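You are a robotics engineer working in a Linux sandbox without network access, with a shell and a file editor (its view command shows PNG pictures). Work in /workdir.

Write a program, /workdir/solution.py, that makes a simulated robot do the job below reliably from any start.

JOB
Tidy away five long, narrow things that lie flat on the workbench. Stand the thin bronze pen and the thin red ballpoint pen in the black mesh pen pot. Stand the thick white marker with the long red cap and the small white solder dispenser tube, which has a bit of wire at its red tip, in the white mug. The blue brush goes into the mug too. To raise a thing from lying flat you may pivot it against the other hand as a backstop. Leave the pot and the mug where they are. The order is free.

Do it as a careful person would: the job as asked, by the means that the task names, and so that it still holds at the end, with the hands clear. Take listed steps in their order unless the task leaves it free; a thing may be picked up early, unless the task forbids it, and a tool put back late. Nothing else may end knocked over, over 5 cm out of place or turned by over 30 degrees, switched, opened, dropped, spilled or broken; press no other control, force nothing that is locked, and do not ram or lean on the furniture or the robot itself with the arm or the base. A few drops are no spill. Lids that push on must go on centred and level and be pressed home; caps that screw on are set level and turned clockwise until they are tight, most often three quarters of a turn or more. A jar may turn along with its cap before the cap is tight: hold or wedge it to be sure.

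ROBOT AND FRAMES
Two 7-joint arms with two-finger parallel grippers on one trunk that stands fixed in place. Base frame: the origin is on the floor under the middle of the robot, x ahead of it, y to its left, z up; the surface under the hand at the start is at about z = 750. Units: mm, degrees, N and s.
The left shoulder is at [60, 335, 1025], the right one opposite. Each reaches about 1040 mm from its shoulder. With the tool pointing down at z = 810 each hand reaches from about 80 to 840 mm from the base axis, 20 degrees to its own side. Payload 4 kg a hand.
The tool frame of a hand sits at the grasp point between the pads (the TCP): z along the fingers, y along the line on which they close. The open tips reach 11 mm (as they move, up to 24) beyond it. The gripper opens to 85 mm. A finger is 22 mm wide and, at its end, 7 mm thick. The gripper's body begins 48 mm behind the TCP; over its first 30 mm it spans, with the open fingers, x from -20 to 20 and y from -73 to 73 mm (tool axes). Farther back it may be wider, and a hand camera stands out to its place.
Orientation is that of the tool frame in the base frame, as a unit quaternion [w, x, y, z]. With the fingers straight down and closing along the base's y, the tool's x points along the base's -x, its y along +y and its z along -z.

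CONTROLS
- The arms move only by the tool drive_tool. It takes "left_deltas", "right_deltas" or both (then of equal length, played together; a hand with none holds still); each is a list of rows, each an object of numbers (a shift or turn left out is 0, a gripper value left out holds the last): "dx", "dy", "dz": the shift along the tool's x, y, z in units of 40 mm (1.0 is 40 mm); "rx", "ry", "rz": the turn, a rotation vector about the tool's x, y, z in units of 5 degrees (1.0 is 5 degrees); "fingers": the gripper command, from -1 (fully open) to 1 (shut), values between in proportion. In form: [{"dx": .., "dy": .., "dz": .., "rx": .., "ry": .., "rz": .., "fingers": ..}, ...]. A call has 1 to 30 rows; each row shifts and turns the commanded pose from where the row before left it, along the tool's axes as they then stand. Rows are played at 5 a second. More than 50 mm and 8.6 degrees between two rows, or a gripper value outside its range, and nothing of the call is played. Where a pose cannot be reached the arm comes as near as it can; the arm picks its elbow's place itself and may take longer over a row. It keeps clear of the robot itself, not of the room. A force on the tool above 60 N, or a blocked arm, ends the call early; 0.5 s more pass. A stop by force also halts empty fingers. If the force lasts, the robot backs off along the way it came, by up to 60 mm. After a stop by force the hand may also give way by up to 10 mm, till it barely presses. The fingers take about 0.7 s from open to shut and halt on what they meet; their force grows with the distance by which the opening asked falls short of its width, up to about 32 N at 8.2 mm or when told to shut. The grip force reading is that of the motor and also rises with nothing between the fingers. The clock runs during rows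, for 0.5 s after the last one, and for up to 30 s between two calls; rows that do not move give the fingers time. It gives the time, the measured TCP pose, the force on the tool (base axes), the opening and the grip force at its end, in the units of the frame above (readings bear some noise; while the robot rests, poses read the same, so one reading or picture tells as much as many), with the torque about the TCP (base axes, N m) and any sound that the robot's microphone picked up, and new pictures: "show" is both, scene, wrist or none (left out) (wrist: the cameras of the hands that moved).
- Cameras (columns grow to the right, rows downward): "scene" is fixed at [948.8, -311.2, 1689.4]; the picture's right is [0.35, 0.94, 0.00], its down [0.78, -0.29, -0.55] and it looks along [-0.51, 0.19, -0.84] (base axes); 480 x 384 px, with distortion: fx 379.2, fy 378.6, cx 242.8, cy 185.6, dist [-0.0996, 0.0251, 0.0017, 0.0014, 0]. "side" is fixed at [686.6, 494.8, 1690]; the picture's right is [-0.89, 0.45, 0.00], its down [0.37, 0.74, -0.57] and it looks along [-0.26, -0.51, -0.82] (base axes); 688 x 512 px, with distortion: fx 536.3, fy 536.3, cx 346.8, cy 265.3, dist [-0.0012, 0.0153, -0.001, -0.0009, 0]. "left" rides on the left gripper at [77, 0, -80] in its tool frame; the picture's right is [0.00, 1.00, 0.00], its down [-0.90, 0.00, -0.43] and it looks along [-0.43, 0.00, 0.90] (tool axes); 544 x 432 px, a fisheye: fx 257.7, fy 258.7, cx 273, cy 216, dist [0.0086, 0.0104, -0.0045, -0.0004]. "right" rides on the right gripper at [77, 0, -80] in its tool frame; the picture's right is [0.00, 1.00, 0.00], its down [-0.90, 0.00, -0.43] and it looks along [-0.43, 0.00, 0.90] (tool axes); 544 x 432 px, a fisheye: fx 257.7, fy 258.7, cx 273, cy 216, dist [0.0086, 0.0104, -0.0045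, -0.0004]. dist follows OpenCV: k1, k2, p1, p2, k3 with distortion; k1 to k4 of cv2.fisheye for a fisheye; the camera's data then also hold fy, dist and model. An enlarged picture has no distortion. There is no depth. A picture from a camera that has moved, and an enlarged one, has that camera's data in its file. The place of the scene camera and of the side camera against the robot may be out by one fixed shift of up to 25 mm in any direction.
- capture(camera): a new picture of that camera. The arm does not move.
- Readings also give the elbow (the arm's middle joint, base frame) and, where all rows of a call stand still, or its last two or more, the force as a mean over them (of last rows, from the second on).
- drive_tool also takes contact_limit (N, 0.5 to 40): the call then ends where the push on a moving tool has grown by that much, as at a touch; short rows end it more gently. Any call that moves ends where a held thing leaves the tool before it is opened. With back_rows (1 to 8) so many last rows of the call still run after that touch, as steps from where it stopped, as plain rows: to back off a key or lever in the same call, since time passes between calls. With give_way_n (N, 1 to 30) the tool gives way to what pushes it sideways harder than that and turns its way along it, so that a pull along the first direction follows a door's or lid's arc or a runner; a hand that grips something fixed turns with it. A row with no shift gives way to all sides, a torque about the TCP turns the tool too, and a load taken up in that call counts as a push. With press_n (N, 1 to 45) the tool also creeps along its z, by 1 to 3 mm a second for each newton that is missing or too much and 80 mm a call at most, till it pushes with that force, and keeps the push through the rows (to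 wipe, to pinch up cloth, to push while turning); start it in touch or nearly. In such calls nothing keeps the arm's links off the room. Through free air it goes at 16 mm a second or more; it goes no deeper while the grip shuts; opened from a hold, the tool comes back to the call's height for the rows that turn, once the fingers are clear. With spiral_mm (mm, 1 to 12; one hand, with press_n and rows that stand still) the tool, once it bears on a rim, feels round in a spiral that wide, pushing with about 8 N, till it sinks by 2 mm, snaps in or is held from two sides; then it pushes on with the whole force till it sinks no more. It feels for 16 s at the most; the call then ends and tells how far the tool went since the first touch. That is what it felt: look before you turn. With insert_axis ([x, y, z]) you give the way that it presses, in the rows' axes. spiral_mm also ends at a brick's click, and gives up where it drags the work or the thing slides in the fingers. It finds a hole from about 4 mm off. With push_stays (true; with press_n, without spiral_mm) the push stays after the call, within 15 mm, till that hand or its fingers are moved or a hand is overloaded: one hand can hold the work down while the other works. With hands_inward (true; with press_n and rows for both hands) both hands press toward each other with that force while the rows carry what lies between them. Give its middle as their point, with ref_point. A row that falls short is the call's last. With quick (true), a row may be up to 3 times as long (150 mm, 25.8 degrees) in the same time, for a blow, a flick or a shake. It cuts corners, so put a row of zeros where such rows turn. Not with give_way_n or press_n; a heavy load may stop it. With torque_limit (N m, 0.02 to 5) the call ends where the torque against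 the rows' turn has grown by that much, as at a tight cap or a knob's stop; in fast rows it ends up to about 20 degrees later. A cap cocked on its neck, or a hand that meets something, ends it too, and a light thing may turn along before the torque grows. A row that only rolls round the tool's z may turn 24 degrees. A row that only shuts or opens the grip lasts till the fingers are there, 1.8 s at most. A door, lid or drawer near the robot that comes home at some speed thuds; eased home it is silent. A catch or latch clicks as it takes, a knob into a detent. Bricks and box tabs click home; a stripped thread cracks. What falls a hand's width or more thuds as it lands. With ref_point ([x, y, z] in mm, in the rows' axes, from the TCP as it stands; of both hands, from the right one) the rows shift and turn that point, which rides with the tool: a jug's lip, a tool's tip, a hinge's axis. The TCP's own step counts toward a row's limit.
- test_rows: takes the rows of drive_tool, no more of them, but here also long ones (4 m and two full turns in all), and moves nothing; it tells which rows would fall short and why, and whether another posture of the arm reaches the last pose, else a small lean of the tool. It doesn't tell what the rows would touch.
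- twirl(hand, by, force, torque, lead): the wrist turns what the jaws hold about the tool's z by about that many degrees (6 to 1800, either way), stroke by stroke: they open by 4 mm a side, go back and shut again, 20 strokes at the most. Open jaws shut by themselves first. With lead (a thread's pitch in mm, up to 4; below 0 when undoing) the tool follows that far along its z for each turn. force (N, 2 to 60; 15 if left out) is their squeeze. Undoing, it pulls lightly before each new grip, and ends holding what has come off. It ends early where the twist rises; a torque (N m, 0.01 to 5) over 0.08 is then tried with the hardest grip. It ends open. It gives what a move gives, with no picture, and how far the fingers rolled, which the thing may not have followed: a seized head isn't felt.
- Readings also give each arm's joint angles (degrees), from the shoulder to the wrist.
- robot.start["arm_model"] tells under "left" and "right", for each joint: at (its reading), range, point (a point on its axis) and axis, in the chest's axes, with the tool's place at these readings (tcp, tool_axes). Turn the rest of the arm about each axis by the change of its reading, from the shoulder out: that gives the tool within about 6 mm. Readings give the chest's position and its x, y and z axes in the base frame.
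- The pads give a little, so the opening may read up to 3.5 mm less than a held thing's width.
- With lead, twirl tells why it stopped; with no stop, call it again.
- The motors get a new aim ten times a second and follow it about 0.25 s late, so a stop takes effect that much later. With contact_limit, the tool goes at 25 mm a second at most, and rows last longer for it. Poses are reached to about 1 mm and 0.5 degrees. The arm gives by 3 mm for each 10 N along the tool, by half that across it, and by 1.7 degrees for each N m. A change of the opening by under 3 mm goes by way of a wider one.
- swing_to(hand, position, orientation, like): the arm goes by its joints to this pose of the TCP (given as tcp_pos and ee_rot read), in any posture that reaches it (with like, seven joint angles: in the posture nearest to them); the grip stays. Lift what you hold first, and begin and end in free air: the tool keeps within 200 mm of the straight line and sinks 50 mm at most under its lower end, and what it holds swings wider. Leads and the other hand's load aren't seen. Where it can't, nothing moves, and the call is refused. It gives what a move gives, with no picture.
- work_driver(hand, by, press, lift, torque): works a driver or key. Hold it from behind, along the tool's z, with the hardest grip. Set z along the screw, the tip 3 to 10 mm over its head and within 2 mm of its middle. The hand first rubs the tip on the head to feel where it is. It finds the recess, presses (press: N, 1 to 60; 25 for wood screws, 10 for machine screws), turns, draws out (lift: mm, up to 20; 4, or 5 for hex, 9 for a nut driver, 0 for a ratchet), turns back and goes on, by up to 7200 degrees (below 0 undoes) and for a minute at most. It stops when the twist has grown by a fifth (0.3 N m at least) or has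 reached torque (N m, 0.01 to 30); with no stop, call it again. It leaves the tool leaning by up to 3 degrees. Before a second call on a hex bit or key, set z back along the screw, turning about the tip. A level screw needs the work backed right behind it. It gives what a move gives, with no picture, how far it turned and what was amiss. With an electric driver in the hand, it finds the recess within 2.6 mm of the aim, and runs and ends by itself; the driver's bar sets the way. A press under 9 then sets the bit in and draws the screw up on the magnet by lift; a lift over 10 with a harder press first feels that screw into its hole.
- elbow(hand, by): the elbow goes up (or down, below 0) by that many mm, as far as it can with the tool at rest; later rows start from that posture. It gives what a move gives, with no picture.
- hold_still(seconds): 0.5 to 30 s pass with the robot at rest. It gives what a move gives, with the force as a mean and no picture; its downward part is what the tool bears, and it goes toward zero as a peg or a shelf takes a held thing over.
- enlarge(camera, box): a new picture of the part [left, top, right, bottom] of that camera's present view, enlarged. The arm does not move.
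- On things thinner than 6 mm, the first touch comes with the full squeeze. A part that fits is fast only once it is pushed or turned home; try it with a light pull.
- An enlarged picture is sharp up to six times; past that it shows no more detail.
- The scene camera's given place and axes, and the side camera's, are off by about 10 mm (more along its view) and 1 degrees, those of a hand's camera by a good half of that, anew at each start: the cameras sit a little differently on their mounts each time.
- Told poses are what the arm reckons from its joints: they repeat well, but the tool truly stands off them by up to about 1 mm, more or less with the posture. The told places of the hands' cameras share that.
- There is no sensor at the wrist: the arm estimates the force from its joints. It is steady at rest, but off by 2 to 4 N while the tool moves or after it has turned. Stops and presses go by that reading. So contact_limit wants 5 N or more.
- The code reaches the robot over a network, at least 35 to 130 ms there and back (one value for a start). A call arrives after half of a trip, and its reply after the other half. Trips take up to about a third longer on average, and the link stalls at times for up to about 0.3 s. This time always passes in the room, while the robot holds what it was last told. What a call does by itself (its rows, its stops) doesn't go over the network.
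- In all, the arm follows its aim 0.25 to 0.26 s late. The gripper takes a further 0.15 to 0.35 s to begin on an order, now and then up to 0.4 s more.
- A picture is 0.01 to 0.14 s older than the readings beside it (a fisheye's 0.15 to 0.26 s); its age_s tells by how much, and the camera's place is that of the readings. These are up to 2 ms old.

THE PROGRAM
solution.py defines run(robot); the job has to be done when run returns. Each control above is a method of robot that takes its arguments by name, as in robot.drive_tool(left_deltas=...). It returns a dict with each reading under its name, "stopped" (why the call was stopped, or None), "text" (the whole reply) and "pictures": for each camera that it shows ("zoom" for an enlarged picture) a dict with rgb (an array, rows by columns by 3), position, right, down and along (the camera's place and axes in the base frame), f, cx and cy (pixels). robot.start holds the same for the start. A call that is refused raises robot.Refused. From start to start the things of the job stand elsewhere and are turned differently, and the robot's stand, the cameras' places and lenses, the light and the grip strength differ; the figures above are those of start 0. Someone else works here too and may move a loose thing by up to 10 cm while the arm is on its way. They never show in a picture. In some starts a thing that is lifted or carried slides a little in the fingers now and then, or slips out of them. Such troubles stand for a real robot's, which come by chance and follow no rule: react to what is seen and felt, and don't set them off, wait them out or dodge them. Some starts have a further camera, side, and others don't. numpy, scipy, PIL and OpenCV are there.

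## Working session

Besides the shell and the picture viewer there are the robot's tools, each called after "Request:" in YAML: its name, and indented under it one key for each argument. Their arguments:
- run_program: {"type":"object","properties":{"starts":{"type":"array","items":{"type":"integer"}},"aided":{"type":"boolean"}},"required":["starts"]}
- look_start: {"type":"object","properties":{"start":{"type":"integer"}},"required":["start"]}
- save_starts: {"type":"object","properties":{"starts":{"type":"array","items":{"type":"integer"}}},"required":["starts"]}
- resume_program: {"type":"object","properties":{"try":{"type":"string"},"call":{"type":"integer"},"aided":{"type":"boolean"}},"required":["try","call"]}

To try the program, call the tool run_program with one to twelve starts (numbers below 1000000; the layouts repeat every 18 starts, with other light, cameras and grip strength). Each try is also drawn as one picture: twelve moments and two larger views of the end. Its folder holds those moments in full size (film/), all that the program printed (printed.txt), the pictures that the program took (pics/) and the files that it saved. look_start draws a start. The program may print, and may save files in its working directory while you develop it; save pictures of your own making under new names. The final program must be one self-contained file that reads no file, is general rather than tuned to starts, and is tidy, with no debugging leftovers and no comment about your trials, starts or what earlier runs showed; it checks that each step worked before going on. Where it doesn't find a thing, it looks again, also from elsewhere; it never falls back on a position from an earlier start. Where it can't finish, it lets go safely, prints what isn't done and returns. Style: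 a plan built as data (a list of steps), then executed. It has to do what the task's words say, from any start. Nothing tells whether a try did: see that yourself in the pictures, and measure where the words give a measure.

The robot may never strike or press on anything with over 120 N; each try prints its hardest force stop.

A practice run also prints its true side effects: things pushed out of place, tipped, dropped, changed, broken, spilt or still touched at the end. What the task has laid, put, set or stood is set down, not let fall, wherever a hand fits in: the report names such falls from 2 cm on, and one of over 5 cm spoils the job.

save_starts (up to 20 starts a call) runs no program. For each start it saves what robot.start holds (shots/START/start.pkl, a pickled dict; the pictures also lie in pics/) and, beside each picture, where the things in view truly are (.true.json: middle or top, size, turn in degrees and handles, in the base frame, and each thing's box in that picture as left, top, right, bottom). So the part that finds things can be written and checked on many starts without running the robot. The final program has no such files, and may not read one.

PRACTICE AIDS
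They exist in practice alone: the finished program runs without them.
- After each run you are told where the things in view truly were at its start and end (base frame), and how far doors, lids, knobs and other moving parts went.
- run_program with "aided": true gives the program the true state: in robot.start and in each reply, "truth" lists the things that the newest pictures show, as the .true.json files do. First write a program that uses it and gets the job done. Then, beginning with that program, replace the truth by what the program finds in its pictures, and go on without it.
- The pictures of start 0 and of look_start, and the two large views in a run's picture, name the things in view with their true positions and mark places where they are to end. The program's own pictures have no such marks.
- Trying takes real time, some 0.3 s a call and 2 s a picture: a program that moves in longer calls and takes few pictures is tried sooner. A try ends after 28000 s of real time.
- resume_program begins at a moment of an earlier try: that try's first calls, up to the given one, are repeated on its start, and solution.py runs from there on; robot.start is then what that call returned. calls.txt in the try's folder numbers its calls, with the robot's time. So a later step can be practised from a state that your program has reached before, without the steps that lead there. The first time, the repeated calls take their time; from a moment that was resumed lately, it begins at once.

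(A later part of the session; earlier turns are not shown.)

```bash
cd /workdir; cat src/b_see.py src/c_world.py
```

```text
# ---------------------------------------------------------------- seeing

def ramp(x, zero, one):
    return np.clip((x - zero) / (one - zero), 0, 1)


def wood_colour(rgb):
    """The logarithm of the bench's colour in a picture, against which other colours are judged."""
    colours = np.log(rgb[::3, ::3].reshape(-1, 3) + 6.0)
    red, green, blue = colours.T
    wooden = (abs(red - green - 0.18) < 0.16) & (abs(green - blue - 0.33) < 0.25) & (green > np.log(90))
    return np.median(colours[wooden], axis=0) if wooden.mean() > 0.04 else np.log([225.0, 200.0, 167.0])


class View:
    """A hand camera's picture. `mount` corrects the camera's told place: a shift and a turn in its own axes."""

    def __init__(self, picture, mount):
        self.picture, self.rgb = picture, picture["rgb"]
        axes = np.array([picture[key] for key in ("right", "down", "along")])
        self.position = picture["position"] + mount[:3] @ axes
        self.axes = Rotation.from_rotvec(mount[3:], degrees=True).as_matrix() @ axes
        self.focal = np.array([picture["f"], picture.get("fy", picture["f"])])
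        self.middle = np.array([picture["cx"], picture["cy"]])
        self.lens = np.r_[picture["dist"][::-1], 1] if "dist" in picture else None
        self.open = np.ones(self.rgb.shape[:2], np.float32)

    def project(self, points):
        local = (points - self.position) @ self.axes.T
        if self.lens is None:
            return self.middle + self.focal * local[..., :2] / np.maximum(local[..., 2:], 1)
        off = np.hypot(local[..., :1], local[..., 1:2]) + 1e-9
        angle = np.arctan2(off, local[..., 2:])
        return self.middle + self.focal * local[..., :2] * (angle * np.polyval(self.lens, angle ** 2) / off)

    def on_bench(self, pixels):
        spread = (pixels - self.middle) / self.focal
        angle = off = np.linalg.norm(spread, axis=-1, keepdims=True)
        for _ in range(4):
            angle = off / np.polyval(self.lens, angle ** 2)
        ray = np.concatenate([spread / off * np.sin(angle), np.cos(angle)], axis=-1) @ self.axes
        return self.position + ray * (BENCH - self.position[2]) / ray[..., 2:]

    def blank_hand(self, pose, opening):
        """Mark what the fingers and the lens's dark corners hide."""
        rows, columns = np.indices(self.open.shape)
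        self.open[np.hypot(columns - self.middle[0], rows - self.middle[1]) > 1.04 * self.focal[0]] = 0
        for box, mirror in product(hand_boxes(opening)[:-3], (1, -1)):
            pixels = self.project(pose.to_base(box_points(box, 15) * [1, mirror, 1]))
            cv2.fillConvexPoly(self.open, cv2.convexHull(pixels.astype(np.int32)), 0)
        return self

    def sample(self, image, points):
        """An image's values where the points show in it; 0 outside."""
        pixels = self.project(points).astype(np.float32).reshape(1, -1, 2)
        values = [cv2.remap(image, pixels[:, i:i + 30000], None, cv2.INTER_LINEAR)[0] for i in range(0, pixels.shape[1], 30000)]
        return np.concatenate(values).reshape(points.shape[:-1] + image.shape[2:])

    @cached_property
    def tones(self):
        """Lightness, redness and yellowness relative to the wood."""
        smooth = cv2.GaussianBlur(self.rgb.astype(np.float32), None, 0.6 if self.lens is not None else 1.5)
        red, green, blue = np.moveaxis(np.log(smooth + 6) - wood_colour(self.rgb), 2, 0)
        return np.dstack([green, red - green, green - blue]).astype(np.float32)

    @cached_property
    def colours(self):
        """How well each pixel passes for each colour, from 0 to 1."""
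        light, red, yellow = np.moveaxis(self.tones, 2, 0)
        warm = red + yellow
        return {
            "red": ramp(red, 0.05, 0.35) * ramp(yellow, 0.08, -0.08),
            "blue": ramp(red, -0.25, -0.45) * ramp(yellow, -0.38, -0.55) * ramp(light, -2.0, -1.5),
            "white": ramp(warm, -0.1, -0.27) * ramp(warm, -1.0, -0.7) * ramp(red, 0.15, 0) * ramp(light, -1.6, -0.7),
            "black": ramp(light, -0.45, -0.95) * ramp(red, 0.4, 0.15) * ramp(warm, -1.3, -0.9),
            "bronze": ramp(warm, -0.15, 0.05) * ramp(yellow, -0.14, -0.02) * ramp(red, 0.6, 0.4) * ramp(light, 0.15, -0.15)}


def bench_grid(corner, size, step):
    x, y = np.meshgrid(*[np.arange(0, length, step) + start for start, length in zip(corner, size)])
    return np.dstack([x, y, np.full(x.shape, BENCH)])


def calibrate(views):
    """The mount correction with which the bench's grain falls on the same places in all of a camera's views."""
    step, corner = 1.5, np.mean([view.position[:2] for view in views], axis=0) - 450
    grid, mount = bench_grid(corner, (900, 900), step), np.zeros(6)
    usable = [(view.sample(cv2.erode(view.open, np.ones((21, 21)), borderValue=0), grid) > 0.9)
              & (np.linalg.norm(level(grid - view.position), axis=2) < 420) for view in views]

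    def grain(view):
        grey = np.log(view.sample(view.rgb.mean(axis=2), grid) + 10)
        detail = cv2.GaussianBlur(grey, None, 1) - cv2.GaussianBlur(grey, None, 6)
        return np.clip(128 + 50 * detail / (np.sqrt(cv2.GaussianBlur(detail ** 2, None, 8)) + 0.01), 0, 255).astype(np.uint8)

    def misfit(mount):
        moved = [View(view.picture, mount) for view in views]
        return np.concatenate([((moved[i].on_bench(a) - moved[j].on_bench(b)) @ ways).ravel() for i, j, a, b, ways in pairs]
                              + [mount / [15, 15, 15, 2, 2, 2]])

    for levels, slack in ((3, 2.0), (1, 0.5)):
        moved, pairs = [View(view.picture, mount) for view in views], []
        images = [grain(view) for view in moved]
        for i, j in combinations(range(len(views)), 2):
            spots = cv2.goodFeaturesToTrack(images[i], 250, 0.02, 12, mask=np.uint8(usable[i] & usable[j]), blockSize=9)
            if spots is None:
                continue
            others, found, error = cv2.calcOpticalFlowPyrLK(images[i], images[j], spots, None, maxLevel=levels)
            good = (found[:, 0] > 0) & (error[:, 0] < 22)
            a, b = [np.c_[corner + step * cells[good, 0], np.full(good.sum(), BENCH)] for cells in (spots, others)]
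            apart = unit(level(views[i].position - views[j].position))
            pairs.append((i, j, moved[i].project(a), moved[j].project(b), np.column_stack([apart, np.cross(UP, apart)])))
        for scale in (2 * slack, 0.7 * slack):
            mount = least_squares(misfit, mount, loss="cauchy", f_scale=scale, x_scale=[8, 8, 8, 1, 1, 1], max_nfev=25, ftol=1e-5).x
    return mount


def outline_match(views, points, tangents, widths, colours, cup=None):
    """For points along a rod: from 0 to 1, how far the views show its colour there, set off on both sides.
    `cup` is the middle of a rim and its radius, for a rod that can only be seen through that rim."""
    total, weight, widths = 0.02, 0.2, widths[:, None]
    for view in views:
        sight = view.position - points
        distance = np.linalg.norm(sight, axis=-1, keepdims=True)
        side = np.cross(tangents, sight / distance)
        slant = np.linalg.norm(side, axis=-1, keepdims=True) + 1e-6
        side = side / slant
        front = points + 0.4 * widths * np.cross(side, tangents)
        within, beyond = 0.3 * widths * side, (widths / 2 + 1.4 + 1.5 * distance / view.focal[0]) * side
        inner, outer = np.stack([front + within, front - within]), np.stack([points + beyond, points - beyond])
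        steps = (view.sample(view.tones, inner) - view.sample(view.tones, outer)) * [1, 1.6, 1.6]
        ridge = np.maximum(0, steps.prod(axis=0).sum(axis=-1))
        coloured = np.zeros(ridge.shape)
        for colour in set(colours):
            coloured[..., colours == colour] = np.sqrt(view.sample(view.colours[colour], inner[..., colours == colour, :]).prod(axis=0))
        seen = view.sample(view.open, front) * np.minimum(1, 4 * slant[..., 0]) * np.minimum(1, 330 / distance[..., 0]) ** 3
        if cup:
            crossing = points + sight * np.maximum(0, cup[0][2] - points[..., 2:]) / sight[..., 2:]
            seen = seen * ((points[..., 2] > cup[0][2]) | (np.linalg.norm(crossing - cup[0], axis=-1) < cup[1]))
        total, weight = total + seen * coloured * ridge / (ridge + 0.05), weight + seen
    return total / weight


def likeness(views, guesses, cup=None):
    """From 0 to 1, how well each guess at a thing matches the views."""
    places, widths, colours, part = guesses.kind.marks
    axes = guesses.axis[..., None, :]
    match = outline_match(views, guesses.centre[..., None, :] + places[:, None] * axes, axes, widths, colours, cup)
    parts = np.stack([match[..., part == number].mean(axis=-1) for number in range(-2, part.max() + 1)])
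    return (0.7 * match[..., part >= 0].mean(axis=-1) + 0.3 * parts[2:].min(axis=0)) * (1 - 0.6 * parts[:2]).prod(axis=0)


def climb(score, start, steps, rounds=6):
    """The best score near `start`, and its parameters. `score` takes the parameters as columns."""
    best, steps = np.array(start, float), np.array(steps, float)
    moves = np.array(list(product((0, -1, 1, -2, 2) if len(best) < 4 else (0, -1, 1), repeat=len(best))))
    for _ in range(rounds):
        guesses = best + moves * steps
        scores = score(*guesses.T)
        best, steps = guesses[scores.argmax()], steps * 0.62
    return float(scores.max()), best


def distinct_best(guesses, scores, apart, count):
    """The best rows of guesses, no two of them alike to within `apart` in every column."""
    guesses, chosen = guesses[np.argsort(-scores)], []
    while len(guesses) and len(chosen) < count:
        chosen.append(guesses[0])
        guesses = guesses[(np.abs(guesses - guesses[0]) > apart).any(axis=1)]
    return chosen


def fit_lying(views, thing):
    """The likeness and the place of a lying thing that is close to where it is thought to be."""
    score, best = climb(lambda *guess: likeness(views, lying(thing.name, *guess)),
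                        (*thing.centre[:2], azimuth_of(thing.axis)), (2.5, 2.5, 2.5))
    return score, lying(thing.name, *best)


def within_reach(points):
    return (points[..., 0] > 200) & (np.hypot(points[..., 0], np.abs(points[..., 1]) - 200) < 860) & (np.abs(points[..., 1]) < 650)


def find_lying(views, name, others):
    """The likeness and the place of the best match for a lying thing anywhere in the views, but for where `others` are."""
    kind, found = KINDS[name], []
    first, last, _, key = [part for part in kind.parts if part[3] not in ("white", "black")][-1]
    places, _, colours, part = kind.marks
    for view in views:
        grid = bench_grid(view.position[:2] - 420, (840, 840), 3.0) + (kind.height + 2) * UP
        shade, tones = view.sample(view.colours[key] * view.open, grid), view.sample(view.tones, grid)
        narrow = shade * np.linalg.norm(tones - cv2.blur(tones, (9, 9)), axis=2).clip(0, 0.3) * within_reach(grid)
        narrow *= shade - cv2.blur(shade, (13, 13)) > 0.1
        for other in others:
            ends = (other.spine[[0, -1], :2] - grid[0, 0, :2]) / 3
            cv2.line(narrow, *map(tuple, np.int32(ends.round())), 0, round(other.kind.width / 3) + 1)
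        seeds = grid.reshape(-1, 3)[np.argsort(-narrow, axis=None)[:min(1500, 1 + (narrow > 0.04).sum())]]
        azimuths = np.tile(np.arange(0, 360, 5.0), len(seeds))
        centres, scores = np.repeat(seeds, 72, axis=0) - (first + last) / 2 * heading(azimuths), 1
        for place, colour in zip(places[part >= 0][::2], colours[::2]):
            scores = scores * (0.25 + view.sample(view.colours[colour], centres + place * heading(azimuths)))
            keep = np.argsort(-scores)[:max(3000, int(0.7 * len(scores)))]
            centres, azimuths, scores = centres[keep], azimuths[keep], scores[keep]
        guesses = np.c_[centres[:, :2], azimuths]
        for guess in distinct_best(guesses, likeness([view], lying(name, *guesses.T)), (15, 15, 20), 3):
            found.append(fit_lying([view], lying(name, *guess))[1])
    found = sorted(found, key=lambda thing: -likeness(views, thing))[:3]
    return max((fit_lying(views, thing) for thing in found), key=lambda item: item[0])


def cup_likeness(views, name, x, y):
    """From 0 to 1, how well the views show the cup's rim, and its body under the rim."""
    cup, around = CUPS[name], heading(np.arange(0, 360, 12.0))
    foot = np.stack(np.broadcast_arrays(x, y, BENCH), axis=-1)[..., None, :]
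    rim = foot + (cup.rim - 2.5) * UP + (cup.inner + cup.outer) / 2 * around
    match = outline_match(views, rim, np.cross(UP, around), np.full(30, 4.0), np.full(30, cup.colour)).mean(axis=-1)
    body = foot + (cup.inner * around + 65 * UP if cup.handle else 24 * around + cup.floor * UP)[::3]
    filled = sum(view.sample(view.colours[cup.colour] * view.open, body).mean(axis=-1) for view in views)
    return match * ramp(filled / (0.05 + sum(view.sample(view.open, body).mean(axis=-1) for view in views)), 0.1, 0.6)


def fit_cup(views, name, centre):
    score, best = climb(lambda x, y: cup_likeness(views, name, x, y), centre[:2], (2, 2), rounds=5)
    return score, np.r_[best, 0]


def find_cup(views, name):
    """The likeness and the place of the best match for a cup anywhere in the views."""
    cup, found = CUPS[name], []
    ring = np.abs(np.hypot(*np.mgrid[-25:26, -25:26]) * 2 - (cup.inner + cup.outer) / 2)
    kernel = np.where(ring < 2, 1 / (ring < 2).sum(), 0) - np.where(abs(ring - 6) < 1.5, 1 / (abs(ring - 6) < 1.5).sum(), 0)
    for view in views:
        grid = bench_grid(view.position[:2] - 330, (660, 660), 2.0) + (cup.rim - 2) * UP
        ringed = cv2.filter2D(view.sample(view.colours[cup.colour] * view.open, grid), -1, kernel) * within_reach(grid)
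        seeds = grid.reshape(-1, 3)[np.argsort(-ringed, axis=None)[:800], :2]
        found += distinct_best(seeds, cup_likeness([view], name, *seeds.T), (10, 10), 3)
    found = sorted(found, key=lambda centre: -cup_likeness(views, name, *centre))[:3]
    return max((fit_cup(views, name, centre) for centre in found), key=lambda item: item[0])


def find_handle(views, name, centre):
    """The azimuth of a cup's handle."""
    cup, azimuths = CUPS[name], np.arange(0, 360, 5.0)
    outward = heading(azimuths)[:, None]
    bend = np.radians(np.linspace(-20, 100, 7))[:, None]
    points = centre + (cup.outer + 10 + 23 * np.cos(bend)) * outward + (BENCH + 55 + 25 * np.sin(bend)) * UP
    tangents = np.cos(bend) * UP - np.sin(bend) * outward
    return azimuths[outline_match(views, points, tangents, np.full(7, 10.0), np.full(7, cup.colour)).mean(axis=1).argmax()]


def fit_standing(views, name, cup, centre, top):
    """The likeness and the place of a thing that stands in a cup, its head up if `top` is 1."""
    kind, shape = KINDS[name], CUPS[cup]
    room = shape.inner + 1 - kind.radii[[0, 12] if top > 0 else [-1, 8]]
    floor, rim = centre + (BENCH + shape.floor + 1) * UP, centre + (BENCH + shape.rim) * UP

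    def standing(*guess):
        foot, passage = np.stack([*guess[:2], 0 * guess[0]], axis=-1), np.stack([*guess[2:], 0 * guess[0]], axis=-1)
        rising = unit(rim + passage - floor - foot)
        return Thing(name, floor + foot + rising * kind.length / 2, top * rising)

    def score(*guess):
        fits = (np.hypot(*guess[:2]) < room[0] + 1) & (np.hypot(*guess[2:]) < room[1] + 1)
        return likeness(views, standing(*guess), (rim, shape.inner)) * fits

    feet, passages = [[(x, y) for x, y in product(np.arange(-32, 33, step), repeat=2) if np.hypot(x, y) < radius]
                      for step, radius in zip((6.4, 4.0), room + 1)]
    guesses = np.array([foot + passage for foot, passage in product(feet, passages)])
    value, best = max((climb(score, guess, (4, 4, 2.5, 2.5)) for guess in distinct_best(guesses, score(*guesses.T), 9, 3)),
                      key=lambda item: item[0])
    return value, standing(*best)


def fit_held(views, pose, thing, grip):
    """The likeness and the place in the tool frame of a held thing, which may have slid, and turned about `grip`."""
    across = np.cross([0, 1, 0], thing.axis)

    def slipped(along, turn, aside):
        axis = np.multiply.outer(np.cos(np.radians(turn)), thing.axis) + np.multiply.outer(np.sin(np.radians(turn)), across)
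        return Thing(thing.name, thing.at(grip) + axis * np.expand_dims(along - grip, -1) + np.multiply.outer(aside, across), axis)

    def score(along, turn, aside):
        guesses = slipped(along, turn, aside)
        unlikely = (along / 25) ** 2 + (turn / 20) ** 2 + (aside / 5) ** 2
        return likeness(views, Thing(thing.name, pose.to_base(guesses.centre), guesses.axis @ pose.axes.T)) - 0.05 * np.log1p(unlikely)

    guesses = np.array(list(product(range(-30, 31, 3), range(-45, 46, 3), (0.0,))))
    value, best = climb(score, guesses[score(*guesses.T).argmax()], (2, 2, 1.5))
    return value, slipped(*best), best


# ---------------------------------------------------------------- what is known of the bench

class World:
    def __init__(self):
        self.cups = {}      # name -> axis on the floor, [x, y, 0]
        self.things = {}    # name -> Thing, where it was last seen
        self.inside = {}    # name -> the cup it stands in

    def rings(self, without=None):
        """The cups and the things as upright rings: x, y, inner and outer radius, top."""
        rows = []
        for name, (x, y, _) in self.cups.items():
            cup = CUPS[name]
            rows.append((x, y, cup.inner, cup.outer, BENCH + cup.rim))
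            if cup.handle:
                rows.append((x, y, cup.inner, cup.handle, BENCH + cup.rim - 8))
        for name, thing in self.things.items():
            if name != without:
                rows += [(x, y, -1e3, radius, z + radius) for (x, y, z), radius in zip(thing.spine, thing.kind.radii)]
        return np.array(rows)

    def clutter_cost(self, points, thing):
        return 0.0

    def free_places(self, thing):
        """Ways to lay the thing on bare bench, the handiest first."""
        found = []
        rings = self.rings(without=thing.name)
        for x, y, azimuth in product(range(380, 640, 30), range(60, 480, 30), (90, -90)):
            spot = lying(thing.name, x, y, azimuth)
            clear = gap(spot.at(np.linspace(-70, 130, 15)), rings)
            if clear > 30:
                found.append((np.linalg.norm(spot.centre - thing.centre) - 5 * clear + (azimuth < 0) * 100, spot))
        return [spot for _, spot in sorted(found, key=lambda item: item[0])]
```

```bash
cd /workdir; cat src/d_plan.py src/e_hands.py
```

```text
# ---------------------------------------------------------------- planning

@dataclass(frozen=True)
class Hold:
    """A thing in a hand; `thing` is in the tool frame, `top` is +1 if its head is to go on top."""
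    hand: str
    thing: Thing
    top: int

    @property
    def foot(self):
        return self.thing.at(-self.top * self.thing.kind.length / 2)

    @property
    def upright_tilt(self):
        down = -self.top * self.thing.axis
        return np.degrees(np.arctan2(down[2], down[0])) - 90

    def seen_from(self, pose):
        return Thing(self.thing.name, pose.to_base(self.thing.centre), pose.axes @ self.thing.axis)


@dataclass(frozen=True)
class Pick:
    hold: Hold
    pose: Pose
    hover: Pose
    place: float
    cost: float


def open_width(name):
    return KINDS[name].width + 18


def release_width(name):
    return KINDS[name].width + 7


class Planner:
    """Chooses grips and paths that the arms can follow and that keep clear of what is known."""

    def __init__(self, arms, world):
        self.arms, self.world = arms, world

    def pick_at(self, thing, hand, place, top, tilt):
        """The grip with the pads' lower corner just over the bench, beside that place on the thing."""
        corner = level(thing.at(place)) + (BENCH + 0.8) * UP
        pose = Pose(corner, azimuth_of(-top * thing.axis), tilt).placed(np.array([-11.0, 0, TIP]), corner)
        hold = Hold(hand, Thing(thing.name, pose.to_tool(thing.centre), thing.axis @ pose.axes), top)
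        points = pose.to_base(hand_points(open_width(thing.name)))
        clear = gap(points, self.world.rings(without=thing.name))
        cost = np.inf if clear < 4 else 2 * max(0, 14 - clear) + self.world.clutter_cost(points, thing)
        return Pick(hold, pose, pose.shifted(105 * UP), place, cost)

    def picks(self, thing, choices):
        """Grips that are clear, the best first, from (place, top, tilt, cost) choices."""
        found = []
        for hand, (place, top, tilt, cost) in product(SIDE, choices):
            away = thing.at(place) - self.arms[hand].shoulder
            if SIDE[hand] * thing.centre[1] > -180 and np.linalg.norm(away) < 900:
                pick = self.pick_at(thing, hand, place, top, tilt)
                found.append(replace(pick, cost=pick.cost + cost + max(0, -SIDE[hand] * thing.centre[1]) / 15))
        return sorted((pick for pick in found if np.isfinite(pick.cost)), key=lambda pick: pick.cost)

    def standing_picks(self, thing):
        kind = thing.kind
        return self.picks(thing, [(place, 1 if place > kind.middle else -1, tilt, 3 * rank + cost)
                                  for rank, place in enumerate(kind.grips) for tilt, cost in ((52, 0), (44, 3), (36, 12))])

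    def reach(self, pick):
        """Postures at the hover pose from which the arm gets down to the thing."""
        arm = self.arms[pick.hold.hand]
        return [q for q in arm.postures(pick.hover) if arm.follow(q, path_through([pick.hover, pick.pose]))][:3]

    def carry_is_clear(self, hold, path):
        rings = self.world.rings(without=hold.thing.name)
        for pose in path:
            spine = hold.seen_from(pose).spine
            if (gap(pose.to_base(hand_points(open_width(hold.thing.name))), rings) < 3 or spine[:, 2].min() < BENCH + 25
                    or gap(spine, rings) < hold.thing.kind.width / 2 + 5):
                return False
        return True

    def set_downs(self, hold, cup):
        """For each side of the cup the best pose that stands the held thing in a free lane; the best first."""
        kind, centre = hold.thing.kind, self.world.cups[cup]
        rings, points = self.world.rings(without=hold.thing.name), hand_points(release_width(hold.thing.name))
        floor = centre + (BENCH + CUPS[cup].floor + 1) * UP
        spots = floor + np.array([r * heading(a) for r in (0, 6, 12, 17, 22) for a in range(0, 360, 20 if r > 6 else 60 if r else 360)])
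        outward, found = azimuth_of(centre - self.arms[hold.hand].shoulder), []
        for azimuth in range(-180, 180, 15):
            best = (np.inf, None)
            for lean, height in kind.stances:
                pose = Pose(floor, azimuth, hold.upright_tilt + lean).placed(hold.foot, height * UP)
                spines = spots[:, None] + hold.seen_from(pose).spine
                lanes = (gaps(spines.reshape(-1, 3), rings).reshape(len(spots), -1) - kind.radii).min(axis=1)
                for i in np.argsort(-lanes)[:12]:
                    cost = 3 * max(0, 9 - lanes[i]) + height
                    if cost >= best[0]:
                        break
                    clear = gap(pose.to_base(points) + spots[i], rings)
                    cost += 2 * max(0, 10 - clear)
                    if clear > 2 and cost < best[0]:
                        best = (cost, pose.shifted(spots[i]))
            if best[1]:
                found.append((best[0] + abs(abs(wrap(azimuth - outward)) - 100) / 15, best[1]))
        return [pose for _, pose in sorted(found, key=lambda item: item[0])]

    def carry(self, hold, start, q, downs):
        """A route from `start` to over the first of the set-down poses that has one, and that pose; or None."""
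        arm = self.arms[hold.hand]
        for down in downs:
            for lap in (0, -360, 360):
                spin = wrap(down.azimuth - start.azimuth) + lap
                if abs(spin) > 250:
                    continue
                end = replace(down, azimuth=start.azimuth + spin)
                over = end.shifted(150 * UP)
                raised = start.at_height(max(start.p[2], BENCH + 130))
                high = max(over.p[2], raised.p[2])
                midway = Pose((raised.p + over.p) / 2, start.azimuth + spin / 2, (start.tilt + end.tilt) / 2).at_height(high)
                away = level(midway.p - arm.shoulder)
                handy = midway.shifted(unit(away) * np.clip(np.linalg.norm(away), 470, 540) - away)
                for route in ([raised, handy, over], [raised, midway, over], [raised.at_height(high), handy, over]):
                    legs = path_through([start] + route)
                    if (arm.follow(q, legs + path_through([over, end, withdrawn(end), withdrawn(end).shifted(90 * UP)]))
                            and self.carry_is_clear(hold, [pose for pose in legs if pose.p[2] >= raised.p[2] - 1])):
                        return route, end
        return None

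    def standing(self, thing, cup, tries=14):
        """A pick and a posture from which the thing can be stood in the cup; None if there is none."""
        for pick in islice((pick for pick in self.standing_picks(thing) if self.reach(pick)), tries):
            downs = self.set_downs(pick.hold, cup)
            for q in self.reach(pick):
                if self.carry(pick.hold, pick.hover, q, downs):
                    return pick, q
        return None

    def relaying(self, thing, cup):
        """A pick from above, a posture and a pose that lays the thing where it can be stood up from."""
        middle = thing.kind.middle
        picks = self.picks(thing, [(middle + shift, top, tilt, abs(shift) / 4 + tilt / 4)
                                   for shift in (0, 14, -14, 28, -28) for top in (1, -1) for tilt in (0, 25)])
        for spot in islice(self.world.free_places(thing), 12):
            if not self.standing(spot, cup, tries=2):
                continue
            for pick in picks[:8]:
                hand = pick.hold.hand
                lay = self.pick_at(spot, hand, pick.place, pick.hold.top, pick.pose.tilt)
                for q, lap in product(self.reach(pick) if np.isfinite(lay.cost) else [], (0, -360, 360)):
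                    spin = wrap(lay.pose.azimuth - pick.pose.azimuth) + lap
                    end = replace(lay.pose, azimuth=pick.pose.azimuth + spin)
                    for height in (45, 160) if abs(spin) < 250 else ():
                        route = [pick.pose.shifted(height * UP), end.shifted(height * UP)]
                        if (self.carry_is_clear(pick.hold, path_through(route))
                                and self.arms[hand].follow(q, path_through([pick.hover, pick.pose, *route, end, end.shifted(105 * UP)]))):
                            return pick, q, route, end
        return None


def withdrawn(pose):
    return pose.shifted(-35 * pose.axes[:, 2] + 25 * UP)


# ---------------------------------------------------------------- moving the hands

class Hands:
    """Drives the arms, and keeps the last readings and the commanded poses."""

    def __init__(self, robot):
        self.robot, self.state = robot, robot.start
        self.arms = {hand: Arm(robot.start, hand) for hand in SIDE}
        self.aim = {hand: self.measured(hand) for hand in SIDE}

    def measured(self, hand):
        turn = Rotation.from_quat(np.roll(self.state[f"{hand}_ee_rot"], -1))
        return np.array(self.state[f"{hand}_tcp_pos"]), turn.as_matrix()

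    def pose(self, hand):
        p, axes = self.aim[hand]
        azimuth = azimuth_of(axes[:, 1]) + 90
        return Pose(p, azimuth, np.degrees(np.arctan2(axes[:, 2] @ heading(azimuth), -axes[2, 2])))

    def joints(self, hand):
        return np.array(self.state[f"{hand}_joint angles"])

    def opening(self, hand):
        return self.state[f"{hand}_opening"]

    def arrive(self, hand, reply, pose):
        """Note where a call has left the hand; return why it stopped short, if it did."""
        self.state = reply
        p, axes = self.measured(hand)
        short = np.linalg.norm(p - pose.p) > 6 or np.abs(axes - pose.axes).max() > 0.06
        stopped = reply["stopped"] or ("the arm fell short" if short else None)
        self.aim[hand] = (p, axes) if stopped else (pose.p, pose.axes)
        return stopped

    def drive(self, hand, poses, step=36.0, turn=7.5, **options):
        """Go through the poses on straight legs; return why the arm stopped short, if it did."""
        here = self.pose(hand)
        here = replace(here, azimuth=poses[0].azimuth + wrap(here.azimuth - poses[0].azimuth))
        path = path_through([here, *poses], step, turn)
        for first in range(0, len(path), 30):
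            (p, axes), rows = self.aim[hand], []
            for pose in path[first:first + 30]:
                shift = (pose.p - p) @ axes / 40
                spin = Rotation.from_matrix(axes.T @ pose.axes).as_rotvec(degrees=True) / 5
                rows.append(dict(zip(("dx", "dy", "dz", "rx", "ry", "rz"), map(float, [*shift, *spin]))))
                p, axes = pose.p, pose.axes
            stopped = self.arrive(hand, self.robot.drive_tool(**{f"{hand}_deltas": rows}, **options), pose)
            if stopped:
                return stopped
        return None

    def go(self, hand, *poses, **options):
        stopped = self.drive(hand, poses, **options)
        if stopped:
            raise Trouble(f"the {hand} hand did not get there: {stopped}")

    def fingers(self, hand, opening):
        self.state = self.robot.drive_tool(**{f"{hand}_deltas": [{"fingers": float(np.clip(1 - opening / 42.5, -1, 1))}]})

    def swing(self, hand, q):
        """Go to a posture by the joints, on a straight line in joint space."""
        arm, first = self.arms[hand], self.joints(hand)
        count = int(np.ceil(np.abs(q - first).max() / 70))
        for u in np.arange(1, count + 1) / max(count, 1):
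            between = first + (q - first) * u
            p, axes = arm.forward(between)[:2]
            reply = self.robot.swing_to(hand=hand, position=p.tolist(), like=between.tolist(),
                                        orientation=np.roll(Rotation.from_matrix(axes).as_quat(), 1).tolist())
            self.state, self.aim[hand] = reply, (p, axes)
            if reply["stopped"] or np.abs(self.joints(hand) - between).max() > 25:
                self.aim[hand] = self.measured(hand)
                raise Trouble(f"the {hand} arm did not swing as planned: {reply['stopped']}")

    def swing_is_clear(self, hand, first, last):
        """Whether the hand stays high and ahead of the trunk on the way between two postures."""
        arm = self.arms[hand]
        for u in np.linspace(0, 1, 14)[1:-1]:
            p, axes, joints, _ = arm.forward(first + (last - first) * u)
            points = p + hand_points(85)[::5] @ axes.T
            if points[:, 2].min() < BENCH + 175 or points[:, 0].min() < 110 or joints[3, 2] < BENCH + 300:
                return False
        return True

    def travel(self, hand, pose, q=None):
        """Take an empty hand to a pose by way of the cruising height, arriving in the posture `q`."""
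        arm = self.arms[hand]
        if self.pose(hand).p[2] < CRUISE - 25:
            self.go(hand, self.pose(hand).at_height(CRUISE))
        here = self.joints(hand)
        goals = arm.postures(pose, near=here) if q is None else [q]
        for detour, goal, height in product((False, True), goals, CRUISE + np.array([0, 60, -30, 120])):
            high = pose.at_height(max(height, pose.p[2]))
            raised = arm.follow(goal, path_through([pose, high]))
            if not raised:
                continue
            stops = [here, raised[0]]
            if detour:
                stops.insert(1, np.array([0, 10, 0, 75, 0, 90, (here[6] + goal[6]) / 2]))
            if all(self.swing_is_clear(hand, a, b) for a, b in zip(stops, stops[1:])):
                for stop in stops[1:]:
                    self.swing(hand, stop)
                if high.p[2] > pose.p[2]:
                    self.go(hand, pose)
                return
        raise Trouble(f"no clear way for the {hand} hand")
```

```bash
cd /workdir; cat dev/job_aided.py dev/truthworld.py dev/lib.py
```

```text
import pickle
def cup_truth(world,T,n):
    t={t['name']:t for t in T}.get(NAMES[n])
    if t is None: return
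    c=np.array(t['centre']); old=world.things[n]; top=np.sign(old.axis[2]); k=old.kind
    if n in('solder tube','bronze pen'):
        foot=old.at(-top*k.length/2); d=level(c-foot); lean=np.radians(min(t['tilt'],180-t['tilt']))
        ax=top*(unit(d+1e-6)*np.sin(lean)+UP*np.cos(lean))
    else:
        e=np.clip((c[2]-BENCH-CUPS[world.inside[n]].floor-2)/(k.length/2),0,1); ax=heading(t['yaw'])*np.sqrt(1-e*e)+top*e*UP
    world.things[n]=Thing(n,c,ax)
class Job:
    def __init__(s,robot):
        s.robot=robot; s.hands=Hands(robot); s.world=World(); s.planner=Planner(s.hands.arms,s.world); s.log=[]
        s.T={}; s.note(robot.start)
        for h in SIDE: s.keep('start',h,robot.start['pictures'][h],robot.start)
    def note(s,r):
        s.T={t['name']:t for t in r.get('truth',[])}
    def keep(s,tag,cam,pic,r,**k):
        s.log.append(dict(tag=tag,cam=cam,pic=pic,truth=[t for t in r.get('truth',[]) if t['name'] in NAMES.values()],state={a:v for a,v in s.hands.state.items() if a not in('pictures','text','truth','arm_model')},aim=s.hands.aim.get(cam),inside=dict(s.world.inside),**k))
    def snap(s,h,tag,**k):
        s.hands.state=s.robot.hold_still(seconds=0.5)
        r=s.robot.capture(camera=h); s.note(r); s.keep(tag,h,r['pictures'][h],r,**k); return r
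    def tell(s,n,tag):
        t=s.T.get(NAMES[n]); print(f'   {tag} t={s.hands.state["t"]}',t and (t['centre'],t['yaw'],t['tilt'],t['foot_top_z']))
    def park(s,h):
        p=Pose(np.array([280,600*SIDE[h],1100.]),-30*SIDE[h],0)
        if np.linalg.norm(s.hands.pose(h).p-p.p)>20: s.hands.travel(h,p)
    def survey(s):
        from_truth(s.world,s.robot.start['truth'])
        for h,views in (('right',[(400,-170,90,10),(600,-380,20,22),(560,-120,0,15)]),('left',[(400,170,-90,10),(480,380,-20,12),(560,90,0,15)])):
            for x,y,az,t in views:
                s.hands.travel(h,Pose(np.array([x,y,1030.]),az,t)); from_truth(s.world,s.snap(h,'survey')['truth'])
            if h=='right': s.park(h)
    def moved(s,r,n):
        old=dict(s.world.things); oc=dict(s.world.cups); from_truth(s.world,r['truth']); m=False
        for k in old:
            if np.linalg.norm(s.world.things[k].centre-old[k].centre)>6: print('MOVED',k,old[k].centre,s.world.things[k].centre,azimuth_of(old[k].axis),azimuth_of(s.world.things[k].axis)); m|=k==n
        for k in oc:
            if np.linalg.norm(oc[k]-s.world.cups[k])>3: print('MOVED',k,oc[k],s.world.cups[k])
        if m: raise Trouble('moved')
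    def take(s,pick,q):
        H=s.hands; h=pick.hold.hand; n=pick.hold.thing.name
        s.park('left' if h=='right' else 'right')
        H.travel(h,pick.hover,q); H.fingers(h,open_width(n)); s.moved(s.snap(h,'hover',name=n),n)
        H.go(h,pick.pose.shifted(28*UP)); s.moved(s.snap(h,'low',name=n),n); st=H.drive(h,[pick.pose],step=4,contact_limit=6)
        if st: print('   touch',st[:20],H.pose(h).p-pick.pose.p)
        H.fingers(h,0); print('   grip',H.opening(h),H.state[h+'_grasp_force'],H.state[h+'_wrist_force'])
        if H.opening(h)<3: raise Trouble('empty')
    def held(s,hold,tag):
        h=hold.hand; r=s.snap(h,tag,name=hold.thing.name,hold=(hold.thing.centre,hold.thing.axis,hold.top)); t=s.T.get(NAMES[hold.thing.name])
        print('  ',tag,s.hands.opening(h),t and (s.hands.pose(h).to_tool(np.array(t['centre']))-hold.thing.centre).round(),t and (t['tilt'],t['foot_top_z']))
        if s.hands.opening(h)<3: raise Trouble('lost')
        return r
    def attempt(s,n,cup):
        H=s.hands; P=s.planner; th=s.world.things[n]; r=P.standing(th,cup)
        if not r or (n=='solder tube' and r[0].pose.tilt<40 and not getattr(s,'re',0)):
            s.re=1
            pick,q,route,end=P.relaying(th,cup); h=pick.hold.hand; print(n,'relay',h,pick.place,end)
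            s.take(pick,q); H.go(h,*route); s.held(pick.hold,'relay'); H.go(h,end.shifted(8*UP)); H.drive(h,[end],step=3,contact_limit=6); H.fingers(h,open_width(n)); H.go(h,end.shifted(105*UP))
            from_truth(s.world,s.snap(h,'laid',name=n)['truth']); s.tell(n,'laid')
            th=s.world.things[n]; r=P.standing(th,cup)
        pick,q=r; hold=pick.hold; h=hold.hand; print(n,h,pick.place,pick.pose.tilt,round(pick.pose.azimuth))
        s.take(pick,q); H.go(h,pick.hover); s.held(hold,'lifted')
        route,end=P.carry(hold,pick.hover,H.joints(h),P.set_downs(hold,cup))
        H.go(h,*route); oc=s.world.cups[cup]; s.moved(s.held(hold,'over'),None); end=end.shifted(s.world.cups[cup]-oc)
        spine=hold.seen_from(end).spine; rings=s.world.rings(without=n)
        print('   end',end,'foot',(end.to_base(hold.foot)-s.world.cups[cup]).round(),'lean',round(end.tilt-hold.upright_tilt),'lane',(gaps(spine,rings)-hold.thing.kind.radii).min().round(1),'hand',round(gap(end.to_base(hand_points(release_width(n))),rings),1))
        H.go(h,end.shifted(150*UP),end.shifted(110*UP)); st=H.drive(h,[end],step=5,contact_limit=5)
        if st: print('   touch',st[:20],H.pose(h).p-end.p); end=replace(end,p=H.pose(h).p)
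        s.held(hold,'down'); H.fingers(h,release_width(n))
        w=withdrawn(end); H.go(h,w,w.shifted(90*UP),step=15); s.snap(h,'after',name=n); s.tell(n,'after')
        s.world.things[n]=hold.seen_from(end); s.world.inside[n]=cup
        H.fingers(h,85); c=s.world.cups[cup]
        for a in (0,120,240):
            view=Pose(c,end.azimuth,0).placed(np.array([77,0,-81.]),c+1070*UP+45*heading(end.azimuth+a))
            H.go(h,view); H.state=s.robot.hold_still(seconds=0.5)
            u=273-36*np.sin(np.radians(-a))*1.2; v=100+36*np.cos(np.radians(a))*1.2
            r=s.robot.enlarge(camera=h,box=[int(u-85),max(0,int(v-85)),int(u+85),max(0,int(v-85))+170]); s.keep('cup',h,r['pictures']['zoom'],r,name=n); s.note(r)
        for k,v in s.world.inside.items():
            if v==cup: cup_truth(s.world,r['truth'],k); s.tell(k,'top '+k)
    def stand(s,n,cup):
        for i in range(4):
            try: s.attempt(n,cup); return
            except (Trouble,TypeError) as e:
                print('TROUBLE',n,e,s.hands.state['t'],[s.hands.pose(h) for h in SIDE])
                if isinstance(e,TypeError) or n in s.world.inside: return
                for h in SIDE:
                    if s.hands.pose(h).p[2]<1090:
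                        s.hands.fingers(h,40); s.hands.drive(h,[s.hands.pose(h).at_height(max(CRUISE,s.hands.pose(h).p[2]))])
                        from_truth(s.world,s.snap(h,'trouble',name=n)['truth']); s.tell(n,'lost')
                from_truth(s.world,s.robot.capture(camera='scene')['truth'])
    def check(s):
        for h in SIDE: s.park(h)
def run(robot):
    np.set_printoptions(suppress=True,precision=1,linewidth=150)
    j=Job(robot)
    try:
        for step in PLAN: getattr(j,step[0])(*step[1:])
    finally:
        pickle.dump(j.log,open('log.pkl','wb')); print(' '*3000)
NAMES={"solder tube":"solder wire dispenser","marker":"marker pen","brush":"antistatic brush","red pen":"pen","bronze pen":"bronze pen","mug":"mug","pot":"pen pot"}
def from_truth(world,T):
    T={t['name']:t for t in T}
    for n,tn in NAMES.items():
        t=T.get(tn)
        if t is None: continue
        c=np.array(t['centre'])
        if n=='mug': world.cups[n]=level(c-19*heading(t['yaw']))
        elif n=='pot': world.cups[n]=level(c)
        elif n not in world.inside and c[2]<775:
            az=t['yaw']+(90 if n in('solder tube','bronze pen') else 0)
            world.things[n]=lying(n,c[0],c[1],az)
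def load_truth(s):
    import glob,json
    T=[]
    for f in glob.glob(f'/workdir/shots/{s}/pics/*.true.json'): T+=json.load(open(f))['things']
    return T
import pickle,sys,glob,time,os,json
for f in ('src/a_head.py','src/b_arm.py','src/b_see.py','src/c_world.py','src/d_plan.py','src/e_hands.py','dev/truthworld.py'): exec(compile(open(f).read(),f,'exec'))
np.set_printoptions(suppress=True,precision=2,linewidth=170)
def pose_of(e):
    p,axes=e['aim']; az=azimuth_of(axes[:,1])+90
    return Pose(p,az,np.degrees(np.arctan2(axes[:,2]@heading(az),-axes[2,2])))
def view_of(e,M):
    v=View(e['pic'],M[e['cam']])
    return v.blank_hand(pose_of(e),e['state'][e['cam']+'_opening']) if v.lens is not None else v
def logs(pat='runs/00[78]*'):
    for f in sorted(glob.glob(pat+'/log.pkl')):
        L=pickle.load(open(f,'rb')); m=f.replace('log.pkl','mount.pkl')
        if not os.path.exists(m):
            pickle.dump({h:calibrate([view_of(e,{h:np.zeros(6)}) for e in L if e['cam']==h and e['tag']=='survey']) for h in SIDE},open(m,'wb'))
        yield f[5:-8],L,pickle.load(open(m,'rb'))
class TW:
    def __init__(s,T): s.cups={};s.things={};s.inside={}; from_truth(s,T)
def err(t,u): d=t.centre-u.centre; return np.array([d@u.axis,d@np.cross(UP,u.axis),wrap(azimuth_of(t.axis)-azimuth_of(u.axis))]).round(1)
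def strip(v,t,k=2):
    side=unit(np.cross(t.axis,t.centre-v.position)); U,V=np.meshgrid(np.arange(-85,85,1/k),np.arange(-20,20,1/k))
    return v.sample(v.rgb,t.at(U)+V[...,None]*side)[...,::-1].copy()
def label(im,s): cv2.putText(im,s,(2,11),0,.42,(0,0,0),3); cv2.putText(im,s,(2,11),0,.42,(0,255,255),1); return im
def grid(ims,cols,out='v/a.png'):
    ims=ims+[ims[0]*0]*(-len(ims)%cols); cv2.imwrite(out,np.vstack([np.hstack(ims[i:i+cols]) for i in range(0,len(ims),cols)]))
```

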